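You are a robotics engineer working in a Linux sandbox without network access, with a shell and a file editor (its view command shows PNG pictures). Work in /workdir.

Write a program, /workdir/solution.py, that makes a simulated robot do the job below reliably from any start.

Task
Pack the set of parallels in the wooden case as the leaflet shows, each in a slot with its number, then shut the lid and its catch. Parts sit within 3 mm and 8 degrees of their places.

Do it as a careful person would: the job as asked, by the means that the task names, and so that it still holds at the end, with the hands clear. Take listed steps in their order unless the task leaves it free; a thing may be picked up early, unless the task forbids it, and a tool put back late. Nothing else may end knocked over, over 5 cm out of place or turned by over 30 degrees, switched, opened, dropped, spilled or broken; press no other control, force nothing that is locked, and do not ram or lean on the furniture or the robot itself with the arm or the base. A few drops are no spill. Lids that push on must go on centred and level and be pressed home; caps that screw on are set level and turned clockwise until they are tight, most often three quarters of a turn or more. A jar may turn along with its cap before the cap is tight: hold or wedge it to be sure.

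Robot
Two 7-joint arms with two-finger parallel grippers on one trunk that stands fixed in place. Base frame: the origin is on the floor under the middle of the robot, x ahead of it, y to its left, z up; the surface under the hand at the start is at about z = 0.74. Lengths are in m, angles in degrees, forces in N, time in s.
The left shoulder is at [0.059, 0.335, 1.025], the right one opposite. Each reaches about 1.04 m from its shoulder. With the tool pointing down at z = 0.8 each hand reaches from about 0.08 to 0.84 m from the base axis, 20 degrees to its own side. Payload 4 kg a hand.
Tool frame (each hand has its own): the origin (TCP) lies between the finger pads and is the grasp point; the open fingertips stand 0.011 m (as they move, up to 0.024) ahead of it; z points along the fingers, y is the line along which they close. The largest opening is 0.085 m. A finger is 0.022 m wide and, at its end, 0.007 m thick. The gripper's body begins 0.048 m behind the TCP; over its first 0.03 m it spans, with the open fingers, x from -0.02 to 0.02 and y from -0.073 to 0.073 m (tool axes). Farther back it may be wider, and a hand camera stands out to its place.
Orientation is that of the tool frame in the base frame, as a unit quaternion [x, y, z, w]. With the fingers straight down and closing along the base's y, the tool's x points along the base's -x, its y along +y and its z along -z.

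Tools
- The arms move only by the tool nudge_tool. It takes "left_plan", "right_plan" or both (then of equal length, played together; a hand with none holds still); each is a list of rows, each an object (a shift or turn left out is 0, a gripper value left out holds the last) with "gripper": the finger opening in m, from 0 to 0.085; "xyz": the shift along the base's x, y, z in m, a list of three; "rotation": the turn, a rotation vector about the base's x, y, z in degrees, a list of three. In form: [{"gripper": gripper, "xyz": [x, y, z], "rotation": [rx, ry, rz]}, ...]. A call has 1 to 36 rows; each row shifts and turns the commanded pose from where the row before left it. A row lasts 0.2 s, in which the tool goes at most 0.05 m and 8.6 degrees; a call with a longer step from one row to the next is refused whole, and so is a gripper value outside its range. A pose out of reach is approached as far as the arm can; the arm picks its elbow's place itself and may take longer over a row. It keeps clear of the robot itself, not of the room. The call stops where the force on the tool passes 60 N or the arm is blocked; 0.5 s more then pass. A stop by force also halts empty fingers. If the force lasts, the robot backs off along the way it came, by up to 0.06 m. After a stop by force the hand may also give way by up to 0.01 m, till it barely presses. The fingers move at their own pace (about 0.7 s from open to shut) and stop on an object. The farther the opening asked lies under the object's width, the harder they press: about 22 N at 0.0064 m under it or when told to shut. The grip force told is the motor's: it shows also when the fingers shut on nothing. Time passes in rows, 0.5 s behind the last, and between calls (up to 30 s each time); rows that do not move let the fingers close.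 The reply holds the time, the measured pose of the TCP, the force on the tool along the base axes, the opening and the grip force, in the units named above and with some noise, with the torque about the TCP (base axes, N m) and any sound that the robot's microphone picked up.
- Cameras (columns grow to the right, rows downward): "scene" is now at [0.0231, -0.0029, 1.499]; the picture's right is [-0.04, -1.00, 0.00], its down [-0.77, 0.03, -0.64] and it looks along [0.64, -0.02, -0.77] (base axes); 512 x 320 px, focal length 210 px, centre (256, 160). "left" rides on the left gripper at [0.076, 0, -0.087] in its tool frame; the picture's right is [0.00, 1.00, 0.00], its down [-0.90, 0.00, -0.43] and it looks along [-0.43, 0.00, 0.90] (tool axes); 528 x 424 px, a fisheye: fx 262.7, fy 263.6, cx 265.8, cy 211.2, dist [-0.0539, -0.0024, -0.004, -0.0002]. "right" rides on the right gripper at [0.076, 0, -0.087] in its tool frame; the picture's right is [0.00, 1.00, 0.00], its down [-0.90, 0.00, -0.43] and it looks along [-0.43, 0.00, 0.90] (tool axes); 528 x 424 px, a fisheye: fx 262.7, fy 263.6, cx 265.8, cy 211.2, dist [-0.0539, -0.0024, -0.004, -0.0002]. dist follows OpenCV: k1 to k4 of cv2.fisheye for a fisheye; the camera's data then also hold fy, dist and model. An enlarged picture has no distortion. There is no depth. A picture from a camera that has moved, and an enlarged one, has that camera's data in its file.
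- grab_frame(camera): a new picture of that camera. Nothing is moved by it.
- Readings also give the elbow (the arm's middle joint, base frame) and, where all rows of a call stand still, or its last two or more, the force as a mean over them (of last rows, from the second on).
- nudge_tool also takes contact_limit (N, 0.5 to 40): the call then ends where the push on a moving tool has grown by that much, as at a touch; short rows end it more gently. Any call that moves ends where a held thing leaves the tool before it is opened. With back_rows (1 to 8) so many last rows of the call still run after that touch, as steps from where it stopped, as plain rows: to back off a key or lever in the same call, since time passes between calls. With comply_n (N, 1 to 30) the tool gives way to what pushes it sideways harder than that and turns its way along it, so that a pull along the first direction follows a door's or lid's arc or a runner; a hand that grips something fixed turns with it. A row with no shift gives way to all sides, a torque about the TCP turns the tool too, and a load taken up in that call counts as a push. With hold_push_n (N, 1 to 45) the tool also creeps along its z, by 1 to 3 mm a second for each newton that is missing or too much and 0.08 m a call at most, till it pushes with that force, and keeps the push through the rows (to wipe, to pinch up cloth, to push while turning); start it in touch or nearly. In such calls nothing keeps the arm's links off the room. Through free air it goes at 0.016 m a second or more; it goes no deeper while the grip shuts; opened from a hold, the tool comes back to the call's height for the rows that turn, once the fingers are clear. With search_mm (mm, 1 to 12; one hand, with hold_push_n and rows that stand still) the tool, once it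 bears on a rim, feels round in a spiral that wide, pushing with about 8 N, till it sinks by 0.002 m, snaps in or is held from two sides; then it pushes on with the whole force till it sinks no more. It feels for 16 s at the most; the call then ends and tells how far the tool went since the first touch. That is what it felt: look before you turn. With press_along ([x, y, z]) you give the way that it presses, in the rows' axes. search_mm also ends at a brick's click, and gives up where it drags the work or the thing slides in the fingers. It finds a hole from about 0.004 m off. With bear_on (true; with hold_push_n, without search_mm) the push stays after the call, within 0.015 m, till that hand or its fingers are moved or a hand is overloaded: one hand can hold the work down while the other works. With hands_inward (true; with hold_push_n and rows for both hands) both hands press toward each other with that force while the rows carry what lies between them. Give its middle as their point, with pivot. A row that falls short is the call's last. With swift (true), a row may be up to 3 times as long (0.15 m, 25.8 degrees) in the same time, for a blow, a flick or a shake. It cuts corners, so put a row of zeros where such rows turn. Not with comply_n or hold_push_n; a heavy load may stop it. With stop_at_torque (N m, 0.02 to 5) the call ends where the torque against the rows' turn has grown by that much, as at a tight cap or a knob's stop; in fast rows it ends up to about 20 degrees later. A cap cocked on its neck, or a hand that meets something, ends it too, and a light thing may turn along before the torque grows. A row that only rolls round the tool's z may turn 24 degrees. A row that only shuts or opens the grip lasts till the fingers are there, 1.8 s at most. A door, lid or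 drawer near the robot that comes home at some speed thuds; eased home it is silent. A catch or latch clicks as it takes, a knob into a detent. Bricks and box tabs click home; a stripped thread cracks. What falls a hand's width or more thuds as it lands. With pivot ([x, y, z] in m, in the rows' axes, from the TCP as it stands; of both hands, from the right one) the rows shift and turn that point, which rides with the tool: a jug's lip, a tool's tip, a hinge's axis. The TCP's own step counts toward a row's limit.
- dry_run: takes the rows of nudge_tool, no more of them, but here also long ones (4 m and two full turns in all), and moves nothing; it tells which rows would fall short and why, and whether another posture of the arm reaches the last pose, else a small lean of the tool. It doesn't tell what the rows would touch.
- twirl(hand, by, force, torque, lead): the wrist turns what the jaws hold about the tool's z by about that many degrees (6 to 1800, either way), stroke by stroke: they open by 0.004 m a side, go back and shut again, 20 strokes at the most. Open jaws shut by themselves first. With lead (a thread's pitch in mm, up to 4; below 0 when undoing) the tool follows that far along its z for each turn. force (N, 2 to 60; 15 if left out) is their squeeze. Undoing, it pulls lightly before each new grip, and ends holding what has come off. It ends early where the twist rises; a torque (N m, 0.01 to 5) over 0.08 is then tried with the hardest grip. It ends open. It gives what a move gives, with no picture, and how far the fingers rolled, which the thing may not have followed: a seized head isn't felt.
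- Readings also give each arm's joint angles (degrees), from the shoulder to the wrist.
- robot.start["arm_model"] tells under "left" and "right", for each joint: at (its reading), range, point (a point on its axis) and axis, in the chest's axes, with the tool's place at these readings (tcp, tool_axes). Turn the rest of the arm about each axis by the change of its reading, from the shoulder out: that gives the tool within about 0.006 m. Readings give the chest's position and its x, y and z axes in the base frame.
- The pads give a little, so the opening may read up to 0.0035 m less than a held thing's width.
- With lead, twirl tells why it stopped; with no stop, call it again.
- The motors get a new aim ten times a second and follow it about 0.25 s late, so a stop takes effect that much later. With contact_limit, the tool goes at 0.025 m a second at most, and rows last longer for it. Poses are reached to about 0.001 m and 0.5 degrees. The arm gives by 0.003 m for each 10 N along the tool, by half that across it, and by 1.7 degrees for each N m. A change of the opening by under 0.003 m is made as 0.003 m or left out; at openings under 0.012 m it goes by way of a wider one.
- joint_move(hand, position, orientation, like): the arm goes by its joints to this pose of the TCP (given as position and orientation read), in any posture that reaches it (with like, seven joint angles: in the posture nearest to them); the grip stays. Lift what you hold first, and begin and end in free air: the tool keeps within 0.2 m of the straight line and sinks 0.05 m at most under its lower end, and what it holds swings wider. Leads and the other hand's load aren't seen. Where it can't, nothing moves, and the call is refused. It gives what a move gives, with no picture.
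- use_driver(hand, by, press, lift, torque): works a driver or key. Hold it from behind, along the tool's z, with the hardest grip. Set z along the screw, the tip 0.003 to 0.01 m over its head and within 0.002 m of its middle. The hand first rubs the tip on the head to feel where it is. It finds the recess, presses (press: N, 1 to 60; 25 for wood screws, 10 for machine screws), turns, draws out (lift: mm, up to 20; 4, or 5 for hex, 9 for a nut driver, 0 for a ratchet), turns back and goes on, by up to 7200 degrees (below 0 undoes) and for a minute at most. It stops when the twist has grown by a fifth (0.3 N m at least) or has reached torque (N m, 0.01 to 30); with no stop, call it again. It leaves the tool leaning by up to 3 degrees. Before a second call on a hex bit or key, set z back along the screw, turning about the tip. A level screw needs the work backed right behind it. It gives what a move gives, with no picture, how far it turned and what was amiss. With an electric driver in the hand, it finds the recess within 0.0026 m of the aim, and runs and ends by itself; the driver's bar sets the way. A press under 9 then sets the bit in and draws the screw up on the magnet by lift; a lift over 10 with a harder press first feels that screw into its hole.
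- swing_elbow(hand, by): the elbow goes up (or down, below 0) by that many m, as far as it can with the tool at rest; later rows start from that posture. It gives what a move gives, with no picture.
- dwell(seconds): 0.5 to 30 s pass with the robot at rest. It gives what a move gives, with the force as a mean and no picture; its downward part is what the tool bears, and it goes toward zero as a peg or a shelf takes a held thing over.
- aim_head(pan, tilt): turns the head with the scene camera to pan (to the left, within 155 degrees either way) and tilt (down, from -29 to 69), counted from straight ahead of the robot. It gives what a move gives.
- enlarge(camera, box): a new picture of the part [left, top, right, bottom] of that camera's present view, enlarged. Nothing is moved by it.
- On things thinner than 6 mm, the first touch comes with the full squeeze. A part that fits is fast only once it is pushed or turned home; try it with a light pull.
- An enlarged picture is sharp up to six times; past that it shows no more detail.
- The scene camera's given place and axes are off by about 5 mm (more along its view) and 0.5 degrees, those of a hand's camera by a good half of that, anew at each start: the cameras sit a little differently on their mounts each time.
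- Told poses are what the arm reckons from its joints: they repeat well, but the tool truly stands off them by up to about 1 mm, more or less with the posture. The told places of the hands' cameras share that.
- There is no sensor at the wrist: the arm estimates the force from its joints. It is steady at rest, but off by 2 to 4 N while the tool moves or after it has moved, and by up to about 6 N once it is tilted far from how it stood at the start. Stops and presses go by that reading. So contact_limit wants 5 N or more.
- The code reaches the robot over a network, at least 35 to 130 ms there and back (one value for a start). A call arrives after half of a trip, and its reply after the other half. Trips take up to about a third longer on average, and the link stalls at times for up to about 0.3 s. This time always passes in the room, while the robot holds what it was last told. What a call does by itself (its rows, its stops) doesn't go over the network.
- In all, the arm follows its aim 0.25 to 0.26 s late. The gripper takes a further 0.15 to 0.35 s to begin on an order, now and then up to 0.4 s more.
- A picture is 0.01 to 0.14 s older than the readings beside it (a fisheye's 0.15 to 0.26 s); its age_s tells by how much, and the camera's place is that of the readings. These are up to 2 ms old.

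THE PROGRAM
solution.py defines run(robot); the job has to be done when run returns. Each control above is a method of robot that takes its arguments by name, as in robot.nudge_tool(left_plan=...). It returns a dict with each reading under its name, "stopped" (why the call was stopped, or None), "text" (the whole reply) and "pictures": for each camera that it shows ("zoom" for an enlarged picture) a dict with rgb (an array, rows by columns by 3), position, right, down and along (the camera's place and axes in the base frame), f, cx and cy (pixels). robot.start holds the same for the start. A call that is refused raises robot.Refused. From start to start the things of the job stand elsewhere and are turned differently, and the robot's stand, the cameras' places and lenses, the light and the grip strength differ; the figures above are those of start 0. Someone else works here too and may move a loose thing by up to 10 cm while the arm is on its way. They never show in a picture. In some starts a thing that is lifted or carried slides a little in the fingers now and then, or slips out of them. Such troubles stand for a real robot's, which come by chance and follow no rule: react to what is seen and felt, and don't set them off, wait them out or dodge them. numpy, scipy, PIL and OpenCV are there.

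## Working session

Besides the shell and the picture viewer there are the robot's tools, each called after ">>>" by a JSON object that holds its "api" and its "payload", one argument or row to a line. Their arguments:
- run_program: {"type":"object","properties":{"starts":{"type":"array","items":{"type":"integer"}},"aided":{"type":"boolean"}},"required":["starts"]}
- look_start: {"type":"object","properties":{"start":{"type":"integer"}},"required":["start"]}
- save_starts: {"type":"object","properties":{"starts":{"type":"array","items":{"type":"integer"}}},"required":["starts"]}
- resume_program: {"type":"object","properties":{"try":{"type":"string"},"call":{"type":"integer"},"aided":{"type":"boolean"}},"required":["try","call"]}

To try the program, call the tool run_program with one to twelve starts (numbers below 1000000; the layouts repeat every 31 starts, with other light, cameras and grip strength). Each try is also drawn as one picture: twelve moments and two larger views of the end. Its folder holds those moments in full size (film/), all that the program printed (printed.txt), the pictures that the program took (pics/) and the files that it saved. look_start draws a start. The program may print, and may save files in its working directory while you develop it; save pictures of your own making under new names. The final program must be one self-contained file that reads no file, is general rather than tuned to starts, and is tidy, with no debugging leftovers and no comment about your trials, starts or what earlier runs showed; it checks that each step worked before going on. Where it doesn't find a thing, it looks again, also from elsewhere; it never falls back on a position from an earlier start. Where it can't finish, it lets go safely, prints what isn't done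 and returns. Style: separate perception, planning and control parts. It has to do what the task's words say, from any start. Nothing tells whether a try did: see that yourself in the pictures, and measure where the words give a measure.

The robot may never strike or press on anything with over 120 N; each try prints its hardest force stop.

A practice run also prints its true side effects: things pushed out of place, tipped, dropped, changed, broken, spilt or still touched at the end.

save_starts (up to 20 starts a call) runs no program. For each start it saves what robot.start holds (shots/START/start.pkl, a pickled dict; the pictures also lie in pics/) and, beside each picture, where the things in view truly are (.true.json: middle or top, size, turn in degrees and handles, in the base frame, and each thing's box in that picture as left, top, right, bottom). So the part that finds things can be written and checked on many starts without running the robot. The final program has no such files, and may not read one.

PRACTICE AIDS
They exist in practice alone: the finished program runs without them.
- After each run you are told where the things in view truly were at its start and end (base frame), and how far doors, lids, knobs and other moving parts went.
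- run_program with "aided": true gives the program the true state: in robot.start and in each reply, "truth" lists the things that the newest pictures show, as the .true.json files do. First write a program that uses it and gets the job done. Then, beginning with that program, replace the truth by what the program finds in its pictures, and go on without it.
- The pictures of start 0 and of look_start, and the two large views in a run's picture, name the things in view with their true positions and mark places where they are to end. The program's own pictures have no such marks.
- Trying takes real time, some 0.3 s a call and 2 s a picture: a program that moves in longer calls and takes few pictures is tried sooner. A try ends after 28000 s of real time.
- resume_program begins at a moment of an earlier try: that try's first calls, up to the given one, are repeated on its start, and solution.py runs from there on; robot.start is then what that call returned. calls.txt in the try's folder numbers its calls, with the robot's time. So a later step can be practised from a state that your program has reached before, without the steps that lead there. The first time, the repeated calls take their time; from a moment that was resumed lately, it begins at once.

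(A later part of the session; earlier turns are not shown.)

```bash
cd /workdir && cat src/20_plan.py
```

```text
# ======================================================================================
# Planning
# ======================================================================================
# A pose is [x, y, z, yaw, lean x, lean y]: the TCP, the way the camera stands out from an
# upright tool, and the way and angle by which the fingers then swing out of the vertical.
FINGERS_DOWN = np.diag([1.0, -1.0, -1.0])
CLEARANCE, TRUNK_ROOM = 20 * MM, 0.15


def pose_axes(poses):
    poses = np.atleast_2d(poses)
    zero = np.zeros(len(poses))
    lean = turn(np.c_[poses[:, 5], -poses[:, 4], zero])
    return lean @ turn(np.c_[zero, zero, poses[:, 3]]) @ FINGERS_DOWN


def pose_frame(pose):
    return Frame(np.array(pose[:3]), pose_axes(pose)[0])


def frame_pose(frame, near_yaw):
    along = frame.R[:, 2]
    lean = along[:2] / np.sinc(np.arccos(np.clip(-along[2], -1, 1)) / np.pi)
    yaw = azimuth(turn([-lean[1], lean[0], 0.0]) @ frame.R[:, 0])
    return np.r_[frame.p, near_yaw + wrap(yaw - near_yaw), lean]


def pose_distance(a, b):
    d = np.asarray(b) - a
    return (np.linalg.norm(d[..., :3], axis=-1) + 0.06 * np.abs(d[..., 3])
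            + 0.15 * np.linalg.norm(d[..., 4:], axis=-1))


def between(a, b, step=0.012):
    return np.linspace(a, b, int(pose_distance(a, b) / step) + 2)


def lid_boxes(case, angle):
    """The hollow lid and, last, the hasp that stands out from its front."""
    lid, x, y, z = lid_frame(case, angle), CASE_HALF[0], -LID_LENGTH, LID_DEPTH
    spans = [([-x, y, z - LID_WALL], [x, 0, z]), ([-x, y, 0], [x, y + LID_WALL, z]),
             ([-x, -LID_WALL, 0], [x, 0, z]), ([-x, y, 0], [LID_WALL - x, 0, z]),
             ([x - LID_WALL, y, 0], [x, 0, z]),
             ([-HASP_WIDTH / 2, y - HASP_LENGTH - 3 * MM, 8 * MM], [HASP_WIDTH / 2, y, 30 * MM])]
    return [Box.spanning(lid, low, high) for low, high in spans]


def hand_balls(opening, width=np.inf):
    """The gripper, its camera and the wrist as balls [x, y, z, radius] in the tool's frame.

    With a width, the pads are also taken as they stand when shut on something that wide.
    """
    g, tip = opening / 2 / MM, tip_reach(opening) / MM
    balls = []
    for s in (-1, 1):
        for x, y in itertools.product((-7.5, 0, 7.5), {g, min(g, width / 2 / MM)}):
            balls += [[x, s * (y + 3.5), tip - z, 3.5] for z in (3.5, 12, 22, 33)]
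        balls += [[0, s * (g + 6), tip - z, 8] for z in (13, 23, 33)]
        knuckle = np.array([50 + 0.25 * g, -71 - 0.3 * g])
        for t in np.linspace(0, 1, 6):
            y, z = (1 - t) * np.array([g + 10, tip - 48]) + t * knuckle
            balls += [[x, s * y, z, 12] for x in (-6, 6)]
        balls += [[x, s * (8 + 0.4 * g), -45, 10] for x in (-10, 10)]
        balls += [[50, s * y, -160, 22] for y in (10, 30)]
    balls += [[0, 0, -z, 41] for z in (90, 115, 135)]
    balls += [[0, 0, -z, 48] for z in (170, 200, 230, 260, 290, 315)]
    balls += [[84, 0, -100, 21], [60, 0, -118, 14]]
    return np.array(balls) * MM


def ways_out(tools, distances):
    """Shifts that draw each tool off what it has between its fingers, as steeply as can be."""
    across = np.array([tool.R[:, 1] for tool in tools])
    return unit(UP + 1e-9 - across * across[:, 2:])[:, None] * np.array(distances)[:, None]


class Reach:
    """Where one arm can put its tool, with the elbow held up, and what it would touch there."""

    def __init__(self, shoulder):
        self.shoulder = np.array(shoulder)

    def outward(self, point):
        return azimuth(np.asarray(point)[..., :3] - self.shoulder)

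    def pose(self, frame):
        return frame_pose(frame, self.outward(frame.p))

    def joints(self, poses, axes):
        wrist = poses[:, :3] - WRIST_TO_TCP * axes[:, :, 2]
        span = np.linalg.norm(wrist - self.shoulder, axis=1, keepdims=True)
        along = (wrist - self.shoulder) / span
        foot = np.minimum((UPPER_ARM ** 2 - FOREARM ** 2 + span ** 2) / (2 * span), UPPER_ARM)
        rise = np.sqrt(UPPER_ARM ** 2 - foot ** 2)
        return self.shoulder + foot * along + rise * unit(UP - along * along[:, 2:]), wrist

    def slack(self, poses):
        """The least room to a joint's end; 1 is ample, and below 0 is too near."""
        poses = np.atleast_2d(poses)
        axes = pose_axes(poses)
        elbow, wrist = self.joints(poses, axes)
        forearm = unit(wrist - elbow)
        x, y, z = np.einsum('ni,nij->jn', forearm, axes)
        bend, roll = np.arccos(np.clip(z, -1, 1)), np.arctan2(y, x)
        planes = unit(np.cross(forearm, [self.shoulder - elbow, axes[:, :, 2]]) + 1e-9)
        twist = np.arccos(np.clip(np.sum(planes[0] * planes[1], axis=1), -1, 1))
        span = np.linalg.norm(wrist - self.shoulder, axis=1)
        wound = np.abs(poses[:, 3] - self.outward(wrist))
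        return np.min([(0.724 - span) / 0.03, (span - 0.28) / 0.03,
                       (np.linalg.norm(wrist[:, :2], axis=1) - TRUNK_ROOM) / 0.03,
                       (112 * DEG - bend) / (10 * DEG), (bend - 15 * DEG) / (10 * DEG),
                       (125 * DEG - twist) / (20 * DEG), (160 * DEG - np.abs(roll)) / (20 * DEG),
                       (170 * DEG - wound) / (20 * DEG)], axis=0)

    def clearance(self, poses, balls, boxes):
        """The least distance of the hand's balls, and of the arm, from the boxes (to 40 mm)."""
        poses = np.atleast_2d(poses)
        axes = pose_axes(poses)
        elbow, wrist = self.joints(poses, axes)
        share = np.linspace(0, 1, 7)[:, None]
        hand = poses[:, None, :3] + balls[:, :3] @ axes.transpose(0, 2, 1)
        arm = np.concatenate([elbow[:, None] + share * (end - elbow)[:, None]
                              for end in (wrist, self.shoulder)], axis=1)
        least = np.full(len(poses), 40 * MM)
        for points, radii in ((hand, balls[:, 3]), (arm, np.full(arm.shape[1], 55 * MM))):
            middles = points.mean(axis=0)
            sizes = np.linalg.norm(points - middles, axis=-1).max(axis=0) + radii
            for box in boxes:
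                near = box.distance(middles) < sizes + 40 * MM
                if near.any():
                    gaps = box.distance(points[:, near]) - radii[near]
                    least = np.minimum(least, gaps.min(axis=1))
        return least

    def boxes(self, tool, opening):
        """The arm with its tool at a frame, as boxes for the other arm to keep clear of."""
        (elbow,), (wrist,) = self.joints(tool.p[None], tool.R[None])
        spans = np.array([[[-42, -72, -135], [42, 72, -80]], [[40, -22, -132], [106, 22, -78]],
                          [[-48, -52, -360], [73, 52, -135]]]) * MM
        limbs = [Box(frame_along((elbow + end) / 2, unit(end - elbow)),
                     np.array([np.linalg.norm(end - elbow) / 2, 0, 0]) + 55 * MM)
                 for end in (wrist, self.shoulder)]
        return finger_boxes(tool, opening) + [Box.spanning(tool, *span) for span in spans] + limbs

    def leaned(self, poses):
        """The poses, leaned away from the shoulder by as little more as the arm needs."""
        out = np.c_[0 * poses[:, :4], unit(poses[:, :2] - self.shoulder[:2])]
        tries = poses + np.arange(0, 50, 5)[:, None, None] * DEG * out
        slack = self.slack(tries.reshape(-1, 6)).reshape(tries.shape[:2])
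        return tries[np.minimum(slack, 0.4).argmax(axis=0), np.arange(len(poses))]


def lowest_clear(reach, poses, heights, balls, boxes):
    """The poses, each at the first of some heights at which it is clear and within reach."""
    found = []
    for height in heights:
        poses[:, 2] = TABLE_Z + height
        tries = reach.leaned(poses)
        usable = reach.slack(tries) > 0
        for first in range(0, len(tries), 40):
            usable[first:first + 40] &= reach.clearance(tries[first:first + 40], balls, boxes) > CLEARANCE + 3 * MM
        found.extend(tries[usable])
        poses = poses[~usable]
        if usable.all():
            break
    return found


def cheapest_way(nodes, cost, is_free):
    """The way from the first node to the second, or None; steps are checked only as needed."""
    lengths = pose_distance(nodes[:, None], nodes)
    near = lengths <= np.sort(lengths, axis=1)[:, :45][:, -1:]
    pairs = np.argwhere(near | near.T)
    graph = csr_array((cost(*nodes[pairs.T]) + 0.01, tuple(pairs.T)))
    for _ in range(400):
        onward, path = dijkstra(graph, indices=1, return_predecessors=True)[1], [0]
        while path[-1] > 1 or len(path) == 1:
            path.append(onward[path[-1]])
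        if path[-1] != 1:
            return None
        blocked = [(b, a) for a, b in zip(path, path[1:]) if not is_free(tuple(nodes[a]), tuple(nodes[b]))]
        if not blocked:
            return list(nodes[path])
        graph[tuple(np.transpose(blocked))] = np.inf
    return None


def find_route(reach, start, goal, balls, boxes, hazard=None, gates=None):
    """Poses that lead from start to goal clear of the boxes, by a roadmap.

    A way's cost is its length, weighted by the hazard at its points if that is given.
    The gates are poses worth trying in narrow places.
    """
    ends = np.array([start, goal])
    room = np.minimum(reach.clearance(ends, balls, boxes) - 1.5 * MM, CLEARANCE)
    slack = np.minimum(reach.slack(ends) - 0.15, 0.0)

    @cache
    def is_free(a, b):
        poses = between(a, b)
        near = pose_distance(ends[:, None], poses[None])
        needed = np.minimum((room[:, None] + 0.12 * near).min(axis=0), CLEARANCE)
        least = np.minimum((slack[:, None] + 1.5 * near).min(axis=0), 0.0)
        return np.all(reach.slack(poses) >= least) and np.all(reach.clearance(poses, balls, boxes) >= needed)

    def cost(a, b):
        weights = 1.0 if hazard is None else 1 + hazard(np.linspace(a, b, 9)[1::2, ..., :3]).mean(axis=0)
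        return pose_distance(a, b) * weights

    def shortened(way):
        if len(way) < 2:
            return []
        sums = np.cumsum(cost(np.array(way[:-1]), np.array(way[1:])))
        k = next((k for k in range(len(way) - 1, 1, -1)
                  if cost(way[0], way[k]) < 1.1 * sums[k - 1] and is_free(tuple(way[0]), tuple(way[k]))), 1)
        return [way[k]] + shortened(way[k:])

    if is_free(tuple(start), tuple(goal)) and (hazard is None or pose_distance(start, goal) < 0.12):
        return [goal]
    backs = -pose_axes(ends)[:, :, 2]
    exits = [end + np.r_[length * way, 0, 0, 0] for length in (0.015, 0.035, 0.07, 0.14, 0.25)
             for end, way in zip([*ends, *ends], [UP, UP, *unit(backs + 0.01)])]
    exits += list(reach.leaned(np.array(exits) * [1, 1, 1, 1, 0, 0]))
    nodes = [start, goal] + [pose for pose, free in zip(exits, reach.clearance(exits, balls, boxes)) if free > min(room)]
    lowest, random = (balls[:, 2] + balls[:, 3]).max() + CLEARANCE, np.random.default_rng(1)
    low = [] if hazard is None else [(400, 0.1, (5, 20, 35, 60, 130, 240))]
    if gates is not None:
        nodes += lowest_clear(reach, gates, lowest + np.array([5, 20, 35, 60]) * MM, balls, boxes)
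    for count, spread, heights in low + [(50, 0.1, (100, 180, 260)), (80, 0.15, (240, 320)), (150, 0.2, (60, 190, 330))] * 2:
        poses = start + random.uniform(-0.1, 1.1, (count, 1)).clip(0, 1) * (goal - start)
        poses[:, [0, 1, 3]] += random.normal(0, spread, (count, 3)) * [1.3, 0.6, 4]
        poses[:, 4:] *= random.uniform(-0.5, 1.5, (count, 1)).clip(0, 1)
        nodes += lowest_clear(reach, poses[np.lexsort((poses[:, 0], poses[:, 1] // 0.1))],
                              lowest + np.array(heights) * MM, balls, boxes)
        way = cheapest_way(np.array(nodes), cost, is_free)
        if way:
            return shortened(way)
    raise Trouble('no clear way for the arm')


def eyes_over(point, height):
    """Places for a camera about straight over a point, each with a cost."""
    return eyes_around(point, height, [np.zeros(3)]) + [
        (eye, cost + 0.08) for eye, cost in eyes_around(point, height, slant=0.25)]


def eyes_around(point, height, sides=None, slant=0.42):
    """Places for a camera that looks down on a point at a slant from some sides."""
    sides = [heading(a * DEG) for a in range(0, 360, 60)] if sides is None else sides
    return [(point + more * height * (UP + slant * side), 0.4 * (more - 1))
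            for side in sides for more in (1, 1.3, 1.7)]


def vantages(reach, now, points, eyes, balls, boxes, screens, yaws=None):
    """Poses from which the hand's camera looks down on the points, the handiest first."""
    out = reach.outward(points.mean(axis=0))
    yaws = out + np.arange(-150, 151, 30) * DEG if yaws is None else yaws
    marks = np.vstack([points, points.mean(axis=0) + 0.3 * (points - points.mean(axis=0))])
    hidden = [np.any([box.hides(eye, marks) for box in screens], axis=0) for eye, _ in eyes]
    eyes = [(eye, cost + lost.mean()) for (eye, cost), lost in zip(eyes, hidden) if lost[len(points):].mean() < 0.55]
    table = [np.r_[eye, out + wrap(yaw - out), lean * DEG * heading(out)[:2], cost + 0.003 * lean]
             for (eye, cost), yaw, lean in itertools.product(eyes, yaws, range(0, 41, 10))]
    if not table:
        return
    poses, costs = np.array(table)[:, :6], np.array(table)[:, 6]
    axes = pose_axes(poses)
    rays = unit((points[None] - poses[:, None, :3]) @ (axes @ CAMERA_AXES))
    shown = np.mean((rays[..., 2] > np.cos(52 * DEG)) & (np.abs(rays[..., 1] + 0.24) < 0.42), axis=1)
    poses[:, :3] -= axes @ CAMERA_PLACE
    costs = costs + 0.3 * pose_distance(now, poses) + 0.5 * (1 - shown)
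    usable = np.flatnonzero((reach.slack(poses) > 0.2) & (shown > 0.6))
    for k in usable[np.argsort(costs[usable])]:
        if reach.clearance(poses[k], balls, boxes)[0] > CLEARANCE:
            yield poses[k]
```

```bash
cd /workdir && cat src/22_plan_moves.py
```

```text
# ---- what stands on the bench ---------------------------------------------------------
@dataclass
class Bench:
    top: Box
    racks: list
    leaflets: list
    case: Frame
    parts: list = field(default_factory=list)
    lid: float = LID_OPEN
    former: list = field(default_factory=list)      # parts as they lay when they were taken

    def place_case(self, case):
        self.case = case
        for part in self.parts:
            if part.seat is not None:
                part.frame = case @ part.kind.seat(part.seat)

    def with_case_at(self, case):
        bench = replace(self, parts=[replace(part) for part in self.parts])
        bench.place_case(case)
        return bench

    def loose(self, *kinds):
        return [part for part in self.parts if part.seat is None and (not kinds or part.kind in kinds)]

    def packed(self, kind):
        return [part for part in self.parts if part.seat is not None and part.kind is kind]

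    def count(self, kind):
        return sum(part.kind is kind for part in self.parts)

    def missing(self):
        """The kinds of block of which not all are known."""
        return [kind for kind in (STONE, *PARALLELS.values()) if self.count(kind) < len(kind.seats)]

    def free_seats(self, kind):
        return sorted(set(range(len(kind.seats))) - {part.seat for part in self.packed(kind)})

    def take(self, part):
        """Strikes a part off; its place stays as a hint for searches."""
        self.parts.remove(part)
        self.former.append(part)

    def with_part_at(self, part, frame):
        return replace(self, parts=[p for p in self.parts if p is not part] + [Part(part.kind, frame)])

    def note(self, kind, frame):
        """Adds a part that was searched for; it may have come to rest in its seat."""
        for seat in self.free_seats(kind):
            place = self.case @ kind.seat(seat)
            ends = np.outer([-0.5, 0.5], [0, 0, 0] if kind.is_round else [kind.size[0], 0, 0])
            misses = [np.abs(like(ends) - place(ends)).max() for like in like_frames(kind, frame)]
            if min(misses) < 2 * MM and frame.R[2, 2] > np.cos(6 * DEG):
                return self.parts.append(Part(kind, place, seat))
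        self.parts.append(Part(kind, frame, astray=True))

    def lid_boxes(self):
        return [box.grown(3 * MM) for box in lid_boxes(self.case, self.lid)]

    def screens(self, without=None):
        """What may hide a part from a camera."""
        others = [part.box().grown(MM) for part in self.parts if part is not without]
        return self.lid_boxes() + self.leaflets + others

    def furniture(self):
        return self.fixtures() + [case_box(self.case)] + lid_boxes(self.case, self.lid)

    def fixtures(self):
        return [rack_box(rack) for rack in self.racks] + self.leaflets

    def boxes(self, without=None, lid=True, sunk=0.0):
        """Everything that a hand must keep clear of; the case and the racks maybe sunk a little."""
        (x, y, _), edge = self.top.frame.p, self.top.half[1] + 40 * MM
        floor = Frame.level(x, y, TABLE_Z)
        around = [Box.spanning(floor, [-self.top.half[0], -1, -0.2], [1, 1, 0]),
                  Box.spanning(floor, [-self.top.half[0], edge, 0], [1, 1, 0.08]),
                  Box.spanning(floor, [-self.top.half[0], -1, 0], [1, -edge, 0.08])]
        holders = [rack_box(rack.shifted(-sunk * UP)) for rack in self.racks]
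        holders.append(case_box(self.case.shifted(-sunk * UP)))
        return (around + holders + self.leaflets + (self.lid_boxes() if lid else [])
                + [part.box() for part in self.parts if part is not without])

    def hazard(self, points, scatter=12 * MM):
        """How bad it would be to drop a part at the points; best is low over the bare bench."""
        seated = [self.case.local(part.frame.p)[1] for part in self.parts
                  if part.seat is not None and part.kind not in (STONE, BOTTLE)]
        (x, y), height = CASE_HALF, points[..., 2] - TABLE_Z
        clutter = [(8, Box.spanning(self.case, [-x, min(seated + [y]), -1], [x, y, 1])),
                   (20, Box.spanning(self.case, [-x, y, -1], [x, y + 85 * MM, 1])),
                   (1, Box(self.case, np.r_[x, y, 1])), *[(15, box) for box in self.leaflets],
                   *[(4, Box(rack, np.array([RACK_SIZE[0] / 2, 50 * MM, 1]))) for rack in self.racks]]
        scatter = scatter + 0.15 * np.maximum(height - 0.05, 0)
        near = sum(weight * np.exp(-np.maximum(box.distance(points), 0) / (1.5 * scatter)) for weight, box in clutter)
        edge = 60 / (1 + np.exp(np.minimum(-self.top.distance(points) / scatter - 1.5, 20)))
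        return near + edge + 30 * height + 150 * np.maximum(points[..., 0] - 0.76, 0)

    def gates(self):
        """Poses in which a hand may take a load past the ends of the open lid, but for their height."""
        return np.array([np.r_[self.case([end * (CASE_HALF[0] + gap * MM), y * MM, 0.0]),
                               wrap(self.case.yaw, np.pi) + yaw * DEG, -end * lean * DEG * self.case.R[:2, 0]]
                         for end, gap, y, yaw, lean in itertools.product(
                             (-1, 1), (28, 40, 55, 75, 100), (30, 85, 150, 215), (-90, 0, 90), (0, 20, 40))])


def rack_box(rack):
    return Box(rack.shifted(-RACK_SIZE[2] / 2 * UP), RACK_SIZE / 2)


def leaflet_box(low, high):
    """The leaflet, which leans back from its foot, with the stand behind it."""
    foot = Frame(np.array([low[0], low[1], TABLE_Z]), turn([0.0, LEAFLET_LEAN, 0.0]))
    return Box.spanning(foot, [-6 * MM, -15 * MM, 0], [0.17, high[1] - low[1] + 0.15, LEAFLET_HEIGHT])


def lay_out(views, case):
    """The bench with its racks and leaflet, from wide pictures; the first two may be from anywhere."""
    lid = Box.spanning(lid_frame(case, LID_OPEN), [-CASE_HALF[0], -LID_LENGTH - HASP_LENGTH, 0],
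                       [CASE_HALF[0], 0, LID_DEPTH])
    maps = [BenchMap(view, [box.grown(4 * MM) for box in (case_box(case), lid)]) for view in views]
    low, high = np.percentile(np.vstack([m.top() for m in maps[2:]]), [0.2, 99.8], axis=0)
    top, racks = Box.spanning(Frame(np.zeros(3)), np.r_[low, 0], np.r_[high, 2]), []
    for _, rack in sorted((found for m in maps for found in m.racks()), key=lambda found: -found[0]):
        if all(np.linalg.norm(rack.p - other.p) > 0.1 for other in racks):
            racks.append(rack)
    feet = [foot for foot in (m.leaflet(top) for m in maps[2:]) if foot is not None]
    leaflets = [leaflet_box(*max(feet, key=lambda foot: foot[1][1] - foot[0][1]))] if feet else []
    log('LAY', low, high, [r.p for r in racks], feet[:1], case.p, case.yaw / DEG)
    return Bench(top, racks, leaflets, case)


# ---- taking and placing ---------------------------------------------------------------
LIFT = 27 * MM                      # how far over a loose part the fingers wait and lift it
HOVER, DOOR = 18 * MM, 55 * MM      # how far over its seat a part is looked at, and comes in
NUDGE_GAP = 17 * MM                 # how far behind a part the fingertips come down to push it


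@dataclass
class Grip:
    tool: Frame                     # in the part's frame
    width: float
    cost: float = 0.0
    play: float = 12 * MM           # how much wider than the part the fingers open

    @property
    def opening(self):
        return min(self.width + min(self.play, 1.5 * self.width), FULL_OPENING)


@dataclass
class Move:
    reach: Reach
    part: Part
    grip: Grip
    start: Frame                    # the part's frame, turned the way in which it is gripped
    goal: Frame
    seat: int
    cost: float
    onward: 'Move' = None           # how the other arm takes the part over at the goal


@dataclass
class Nudge:
    reach: Reach
    part: Part
    tool: Frame                     # where the shut fingers come down
    shift: np.ndarray
    on_top: bool                    # whether they press on the part, or push it from behind
    cost: float


def cheapest(moves):
    usable = [move for move in moves if move is not None and np.isfinite(move.cost)]
    return min(usable, key=lambda move: move.cost, default=None)


def pinches(face, width, depth, leans, offsets, cost=0.0, most=20 * MM):
    """Grips on a face of a part, whose z points out; the tool leans in the plane of its pads."""
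    for lean, offset in itertools.product(np.array(leans) * DEG, offsets):
        axes = turn([0.0, -lean, 0.0]) @ FINGERS_DOWN
        corner = FINGER_WIDTH / 2 * abs(np.sin(lean))
        tip = np.array([offset, 0.0, max(-most, corner - depth)])
        yield Grip(face @ Frame(tip - tip_reach(width) * axes[:, 2], axes), width,
                   cost + (lean / (30 * DEG)) ** 2 * (1 if lean > 0 else 3) + (offset / (45 * MM)) ** 2)


def offsets_along(kind):
    return [0.0] if kind.is_round else np.array([0, -0.16, 0.16, -0.32, 0.32, -0.44, 0.44]) * kind.size[0]


def top_grips(kind, leans=range(-20, 41, 10), offsets=(0.0,)):
    """Grips in which a part can be put into its seat."""
    depth = CAP_HEIGHT - 3 * MM if kind.is_round else kind.height - RECESS_DEPTH - 1.5 * MM
    grips = list(pinches(Frame(np.zeros(3)), kind.top[1], depth, leans, offsets))
    if depth > 15 * MM:
        grips += pinches(Frame(np.zeros(3)), kind.top[1], depth, leans, offsets, 0.3, 12 * MM)
    if kind is STONE:
        grips += pinches(Frame.level(0, 0, 0, np.pi / 2), kind.top[0], depth, leans, [0.0], 0.4)
    return grips


def all_top_grips(kind):
    return top_grips(kind, range(-50, 51, 10), offsets_along(kind))


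def side_grips(part):
    """Grips on a part that lies on its side, or nearly; its frame is taken with y upward."""
    kind, (_, thickness, height) = part.kind, part.kind.size
    if kind.is_round:
        face = Frame(np.array([0, 5 * MM, 11 * MM - height]), np.eye(3)[:, [2, 0, 1]])
        ways = [(face, thickness, 14 * MM, 0.0)]
    else:
        middle, ways = Frame(-height / 2 * UP, turn([-np.pi / 2, 0.0, 0.0])), []
        slope = np.arctan2(part.frame.R[2, 2], abs(part.frame.R[2, 1]))
        for roll in {0.0, slope if abs(slope) < 38 * DEG else 0.0}:
            across, deep = np.abs(turn([roll, 0.0, 0.0])[1:, 1:]) @ [height, thickness]
            face = middle @ Frame(np.zeros(3), turn([roll, 0.0, 0.0])) @ Frame(deep / 2 * UP)
            ways += [(face, across, deep + more * MM, abs(roll) + 0.5 * (more < 0)) for more in (4, -0.3)]
    leans = (0, -10, 10, 20) if thickness < 5 * MM else (0, -15, 15, 30)
    grips = [grip for face, width, depth, cost in ways for yaw in (0, np.pi) for grip in
             pinches(face @ Frame.level(0, 0, 0, yaw), width, depth, leans, offsets_along(kind), cost, 35 * MM)]
    return grips + [replace(grip, play=5 * MM, cost=grip.cost + 1) for grip in grips]


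def end_grips(kind):
    """Grips by its faces on a block whose end points up."""
    end = Frame(np.array([kind.size[0], 0, -kind.height]) / 2, turn([0.0, np.pi / 2, 0.0]))
    return [grip for yaw in (0, np.pi) for grip in
            pinches(end @ Frame.level(0, 0, 0, yaw), kind.size[1], 25 * MM, range(-30, 31, 15), [0.0], 1.0)]


def like_frames(kind, frame):
    """The frames in which a part looks just as it does in this one."""
    return [frame @ Frame.level(0, 0, 0, a * DEG) for a in range(0, 360, 30 if kind.is_round else 180)]


def rate(reach, tools, shifts, balls, boxes):
    """A cost for each tool frame; infinite where the arm can't make all the shifts from it."""
    poses = np.array([reach.pose(tool) for tool in tools])
    paths = poses[:, None] + np.concatenate([shifts, 0 * shifts], axis=-1)
    slack = reach.slack(paths.reshape(-1, 6)).reshape(len(tools), -1).min(axis=1)
    costs = np.full(len(tools), np.inf)
    usable = np.flatnonzero((slack > -0.1) & (np.linalg.norm(poses[:, 4:], axis=1) < 70 * DEG))
    if len(usable):
        room = np.min([reach.clearance(poses, balls, boxes) for poses in paths[usable].swapaxes(0, 1)], 0)
        cost = 0.5 * np.exp(-slack[usable] / 0.4) + np.exp(-np.maximum(room, 0) / (4 * MM))
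        wound = np.abs(poses[usable, 3] - reach.outward(poses[usable]))
        costs[usable] = np.where(room > 0, cost + 0.04 * wound, np.inf)
    return costs


def best_turns(reach, kind, frame, grips, boxes, shifts=None):
    """For each grip the cheapest of a frame's likes, as (cost, frame)."""
    frames, best = like_frames(kind, frame), []
    for spans, group in itertools.groupby(grips, key=lambda grip: (grip.opening, grip.width)):
        group = list(group)
        tools = [like @ grip.tool for grip in group for like in frames]
        ways = ways_out(tools, [0, 15 * MM, 30 * MM]) if shifts is None else shifts
        costs = rate(reach, tools, ways, hand_balls(*spans), boxes).reshape(len(group), -1)
        best += [(row.min(), frames[row.argmin()]) for row in costs]
    return best


def takings(reach, bench, part, grips):
    return best_turns(reach, part.kind, part.frame, grips, bench.boxes(without=part))


def door_shift(case, goal):
    """From a seat to where the hand is free to rise, out from under the open lid."""
    return case.R @ np.array([0.0, min(0.0, 48 * MM - case.local(goal.p)[1]), DOOR])


def placings(reach, bench, part, goal, grips):
    door = door_shift(bench.case, goal) if case_box(bench.case).distance(goal.p) < 0.04 else DOOR * UP
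    shifts = np.array([0 * UP, HOVER * UP, (HOVER * UP + door) / 2, door])
    return best_turns(reach, part.kind, goal, grips, bench.boxes(without=part), shifts)


def moves_between(reach, bench, parts, goals, grips):
    """The best move of one arm for each of some like parts to each goal: {seat: frame}."""
    ends = {seat: placings(reach, bench, parts[0], goal, grips) for seat, goal in goals.items()}
    for part in parts:
        starts = takings(reach, bench, part, grips)
        far = abs(part.frame.p[1] - reach.shoulder[1])
        for seat, end in ends.items():
            move = cheapest(Move(reach, part, grip, start, goal, seat, grip.cost + take + place + far)
                            for grip, (take, start), (place, goal) in zip(grips, starts, end))
            if move is not None:
                yield move


def seat_goals(bench, kind):
    """The frames of a kind's free seats, but for those on which something else lies."""
    goals = {seat: bench.case @ kind.seat(seat) for seat in bench.free_seats(kind)}
    others = [part.box() for part in bench.loose() if part.kind is not kind]
    return {seat: goal for seat, goal in goals.items()
            if all(box.distance(kind.box(goal).points(4 * MM)).min() > 0 for box in others)}


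def plan_moves(reaches, bench, parts, grips):
    """The cheapest moves that bring some like parts, or one of them, into free seats."""
    goals = seat_goals(bench, parts[0].kind)
    moves = [move for reach in reaches for move in moves_between(reach, bench, parts, goals, grips)]
    for count in range(min(len(parts), len(goals)), 0, -1):
        sets = [some for some in itertools.combinations(moves, count)
                if len({move.part for move in some}) == len({move.seat for move in some}) == count]
        if sets:
            return list(min(sets, key=lambda some: sum(move.cost for move in some)))
    return []


def go_straight(reaches, bench, kind):
    """Whether all loose parts of a kind can be brought straight to their seats."""
    parts = bench.loose(kind)
    return not parts or len(plan_moves(reaches, bench, parts, top_grips(kind))) == len(parts)


def on_bench(kind, frame):
    """The frame raised or lowered till the part touches the bench."""
    return frame.shifted((TABLE_Z - kind.box(frame).points()[:, 2].min()) * UP)


def on_its_side(kind, frame):
    """The frame in which a part lies on the bench, if it turns as little as need be."""
    frame = max(like_frames(kind, frame), key=lambda like: like.R[2, 1])
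    return on_bench(kind, frame.turned(upturn(frame.R[:, 1]), kind.box(frame).frame.p))


def free_spots(bench, kind, frame):
    """Frames in which to put a part down on the bench, tilted like a given one; the handiest first."""
    rest = on_bench(kind, frame).shifted(-kind.box(frame).frame.p * [1, 1, 0])
    spots = [Frame.level(x, y, 0.0, yaw * DEG) @ rest for x in np.arange(0.42, 0.8, 0.04)
             for y in np.arange(-0.48, 0.49, 0.04) for yaw in (0, 90, 180, 270)]
    points = np.array([kind.box(spot).points(25 * MM) for spot in spots])
    room = np.minimum(gaps(points, bench.boxes()[1:]), -bench.top.distance(points) - 30 * MM).min(axis=1)
    costs = [np.linalg.norm(spot.p - frame.p) + 2 * abs(spot.p[0] - 0.55) for spot in spots]
    return [spots[k] for k in np.argsort(costs + np.exp(-room / (25 * MM))) if room[k] > 25 * MM]


def plan_relay(reaches, bench, part):
    """A move to a free place on the bench, for a part that can't go straight into the case."""
    grips = all_top_grips(part.kind)
    able = [reach for reach in reaches if np.isfinite(min(cost for cost, _ in takings(reach, bench, part, grips)))]
    for goal in free_spots(bench, part.kind, Frame(part.frame.p))[:32] if able else []:
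        later = bench.with_part_at(part, goal)
        if plan_moves(reaches, later, later.parts[-1:], top_grips(part.kind)):
            move = cheapest(m for reach in able for m in moves_between(reach, bench, [part], {None: goal}, grips))
            if move is not None:
                return move
    return None


def meeting_frames(bench, move):
    """Frames in the air for a held part, in which that hand and one on its top lean apart."""
    places = np.array(list(itertools.product((0.44, 0.52, 0.6), (-0.2, -0.1, 0, 0.1, 0.2),
                                             TABLE_Z + np.array([0.1, 0.15, 0.22, 0.3, 0.38]))))
    places = places[gaps(places, bench.boxes(without=move.part)) > 75 * MM]
    wrist = -move.grip.tool.R[:, 2]
    tilted = Frame(np.zeros(3), turn(upturn(unit(wrist + UP))))
    yaw = np.sign(move.reach.shoulder[1]) * np.pi / 2 - azimuth(tilted.R @ wrist)
    return [Frame.level(*place, yaw + more * DEG) @ tilted for place in places for more in range(-60, 61, 30)]


def plan_onward(taker, bench, move):
    """The same move ended in the air, with the way in which another arm takes over there."""
    part, kind, boxes = move.part, move.part.kind, bench.boxes(without=move.part)
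    frames, grips = meeting_frames(bench, move), top_grips(kind, [0, 20], offsets_along(kind)[:5])
    ends = {seat: placings(taker, bench, part, goal, grips) for seat, goal in seat_goals(bench, kind).items()}

    def costs(reach, grip):
        tools = [frame @ grip.tool for frame in frames]
        poses = np.array([reach.pose(tool) for tool in tools])
        righting = np.min([reach.slack(poses * [1, 1, 1, 1, k, k]) for k in np.arange(0, 1, 0.15)], axis=0)
        return (rate(reach, tools, ways_out(tools, [0, 40 * MM]), hand_balls(grip.opening), boxes)
                + 10 * (righting < 0))

    back = replace(grips[0], tool=Frame.level(0, 0, 0, np.pi) @ grips[0].tool)
    rough = (costs(move.reach, move.grip) + np.minimum(costs(taker, grips[0]), costs(taker, back))
             + [3 * (frame.p[2] - TABLE_Z) + np.linalg.norm(frame.p - part.frame.p) for frame in frames])
    for k in np.argsort(rough)[:min(6, np.isfinite(rough).sum())]:
        giver = move.reach.boxes(frames[k] @ move.grip.tool, move.grip.opening)
        starts = best_turns(taker, kind, frames[k], grips, boxes + giver)
        onward = cheapest(Move(taker, part, grip, start, goal, seat, grip.cost + 2 * take + place)
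                          for seat, end in ends.items()
                          for grip, (take, start), (place, goal) in zip(grips, starts, end))
        if onward is not None:
            return replace(move, goal=frames[k], cost=move.cost + rough[k] + onward.cost, onward=onward)
    return None


def plan_handover(reaches, bench, part):
    """A move that rights a lying part: one hand lifts it, and the other takes it by its top."""
    grips, plans = side_grips(part) + (end_grips(part.kind) if abs(part.frame.R[2, 0]) > 0.4 and not part.kind.is_round else []), []
    for giver, taker in (reaches, reaches[::-1]):
        moves = [Move(giver, part, grip, start, None, None, grip.cost + cost)
                 for grip, (cost, start) in zip(grips, takings(giver, bench, part, grips)) if np.isfinite(cost)]
        plans += [plan_onward(taker, bench, move) for move in sorted(moves, key=lambda move: move.cost)[:4]]
    return cheapest(plans)


def plan_rescue(reaches, bench, part):
    """A move, if there is any, that brings a part nearer to being packed, however it lies."""
    if part.frame.R[2, 2] < np.cos(55 * DEG):
        return plan_handover(reaches, bench, part)
    return (cheapest(plan_moves(reaches, bench, [part], all_top_grips(part.kind)))
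            or plan_relay(reaches, bench, part) or plan_handover(reaches, bench, part))


def fingertips_at(point, way):
    """Frames of the shut fingers, square to a way, with the lowest spot of their tips at a point."""
    yaws = azimuth(way) + np.arange(0, 360, 45) * DEG
    leans = [np.zeros(2)] + [lean * DEG * heading(yaw)[:2] for lean in (20, 40, 55) for yaw in yaws]
    return [Frame(point - axes @ np.r_[-np.tanh(10 * axes[2, :2]) * [11 * MM, 7 * MM], tip_reach(0.0)], axes)
            for axes in pose_axes([np.r_[point, yaw, lean] for yaw in yaws[::2] for lean in leans])]


def nudges(reaches, bench, part, shift):
    """Ways to shift a part with the shut fingers."""
    box, way, flatness = part.box(), unit(shift), abs(part.frame.R[2, 1])
    points, middle = box.points(5 * MM), box.frame.p
    ahead = (points - middle) @ way
    rear, behind = points[ahead < ahead.min() + 10 * MM, 2], middle + (ahead.min() - NUDGE_GAP) * way
    touches = [(np.r_[behind[:2], z], False, 1 - np.abs(way @ part.frame.R).max())
               for z in (rear.min() + 1.5 * MM, rear.max() - 8 * MM)]
    if flatness > 0.8 and not part.kind.is_round:
        eyes = middle + UP + np.outer([0, 0.4 * ahead.max()], way)
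        touches += [(eye - box.entry(eye, -UP) * UP, True, 1 - flatness) for eye in eyes if box.hides(eye, eye - 2 * UP)]
    for reach, (point, on_top, slant) in itertools.product(reaches, touches):
        tools, path = fingertips_at(point, way), np.linspace(0 * way, shift + (not on_top) * NUDGE_GAP * way, 7)
        costs = rate(reach, tools, np.vstack([path, path[::6] + LIFT * UP]), hand_balls(0.0),
                     bench.boxes(without=part)) + [1 + tool.R[2, 2] + 5 * slant for tool in tools]
        yield Nudge(reach, part, tools[costs.argmin()], path[-1], on_top, costs.min())


def plan_nudge(reaches, bench, part):
    """The shortest shove after which a hand can take a part; else one to a freer place; or None."""
    boxes, points = bench.boxes(without=part), part.box().points(10 * MM)
    lane = min(bench.parts, key=lambda other: (other is part, other.box().distance(points).min())).frame.yaw
    yaws = np.r_[part.frame.yaw + np.arange(0, 360, 30) * DEG, lane, lane + np.pi]

    def slides(shift):
        swept = points + np.linspace(0, 1, 20)[:, None, None] * shift
        return (all(box.distance(swept).min() > min(box.distance(points).min(), 0) - 1.5 * MM for box in boxes)
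                and bench.top.distance(swept[-1]).max() < max(bench.top.distance(points).max(), -0.06))

    others = []
    for length in (0.03, 0.05, 0.08, 0.13, 0.2):
        shoves = [cheapest(nudges(reaches, bench, part, shift))
                  for shift in (length * heading(yaw) for yaw in yaws) if slides(shift)]
        for shove in sorted(filter(None, shoves), key=lambda shove: shove.cost):
            frame = part.frame.shifted(0.8 * length * unit(shove.shift))
            middle = part.kind.box(frame).frame.p
            if gaps(np.r_[middle[:2], TABLE_Z + 5 * MM], bench.furniture()) > 0:
                frame = on_its_side(part.kind, frame)
            later = bench.with_part_at(part, frame)
            if plan_rescue(reaches, later, later.parts[-1]):
                return shove
            others.append(replace(shove, cost=bench.hazard(middle)))
    return cheapest(shove for shove in others if shove.cost < bench.hazard(part.box().frame.p))


def plan_next(reaches, bench, kind):
    """Moves, any of which may be the next, toward packing a kind; stray parts come first."""
    loose = bench.loose(kind)
    for parts in [[part] for part in loose if part.astray] + [[part for part in loose if not part.astray]]:
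        upright = [part for part in parts if part.frame.R[2, 2] > np.cos(55 * DEG)]
        moves = (upright and plan_moves(reaches, bench, upright, top_grips(kind))
                 or list(filter(None, (plan_rescue(reaches, bench, part) for part in parts))))
        if moves:
            return moves
    return list(filter(None, (plan_nudge(reaches, bench, part) for part in loose)))
```

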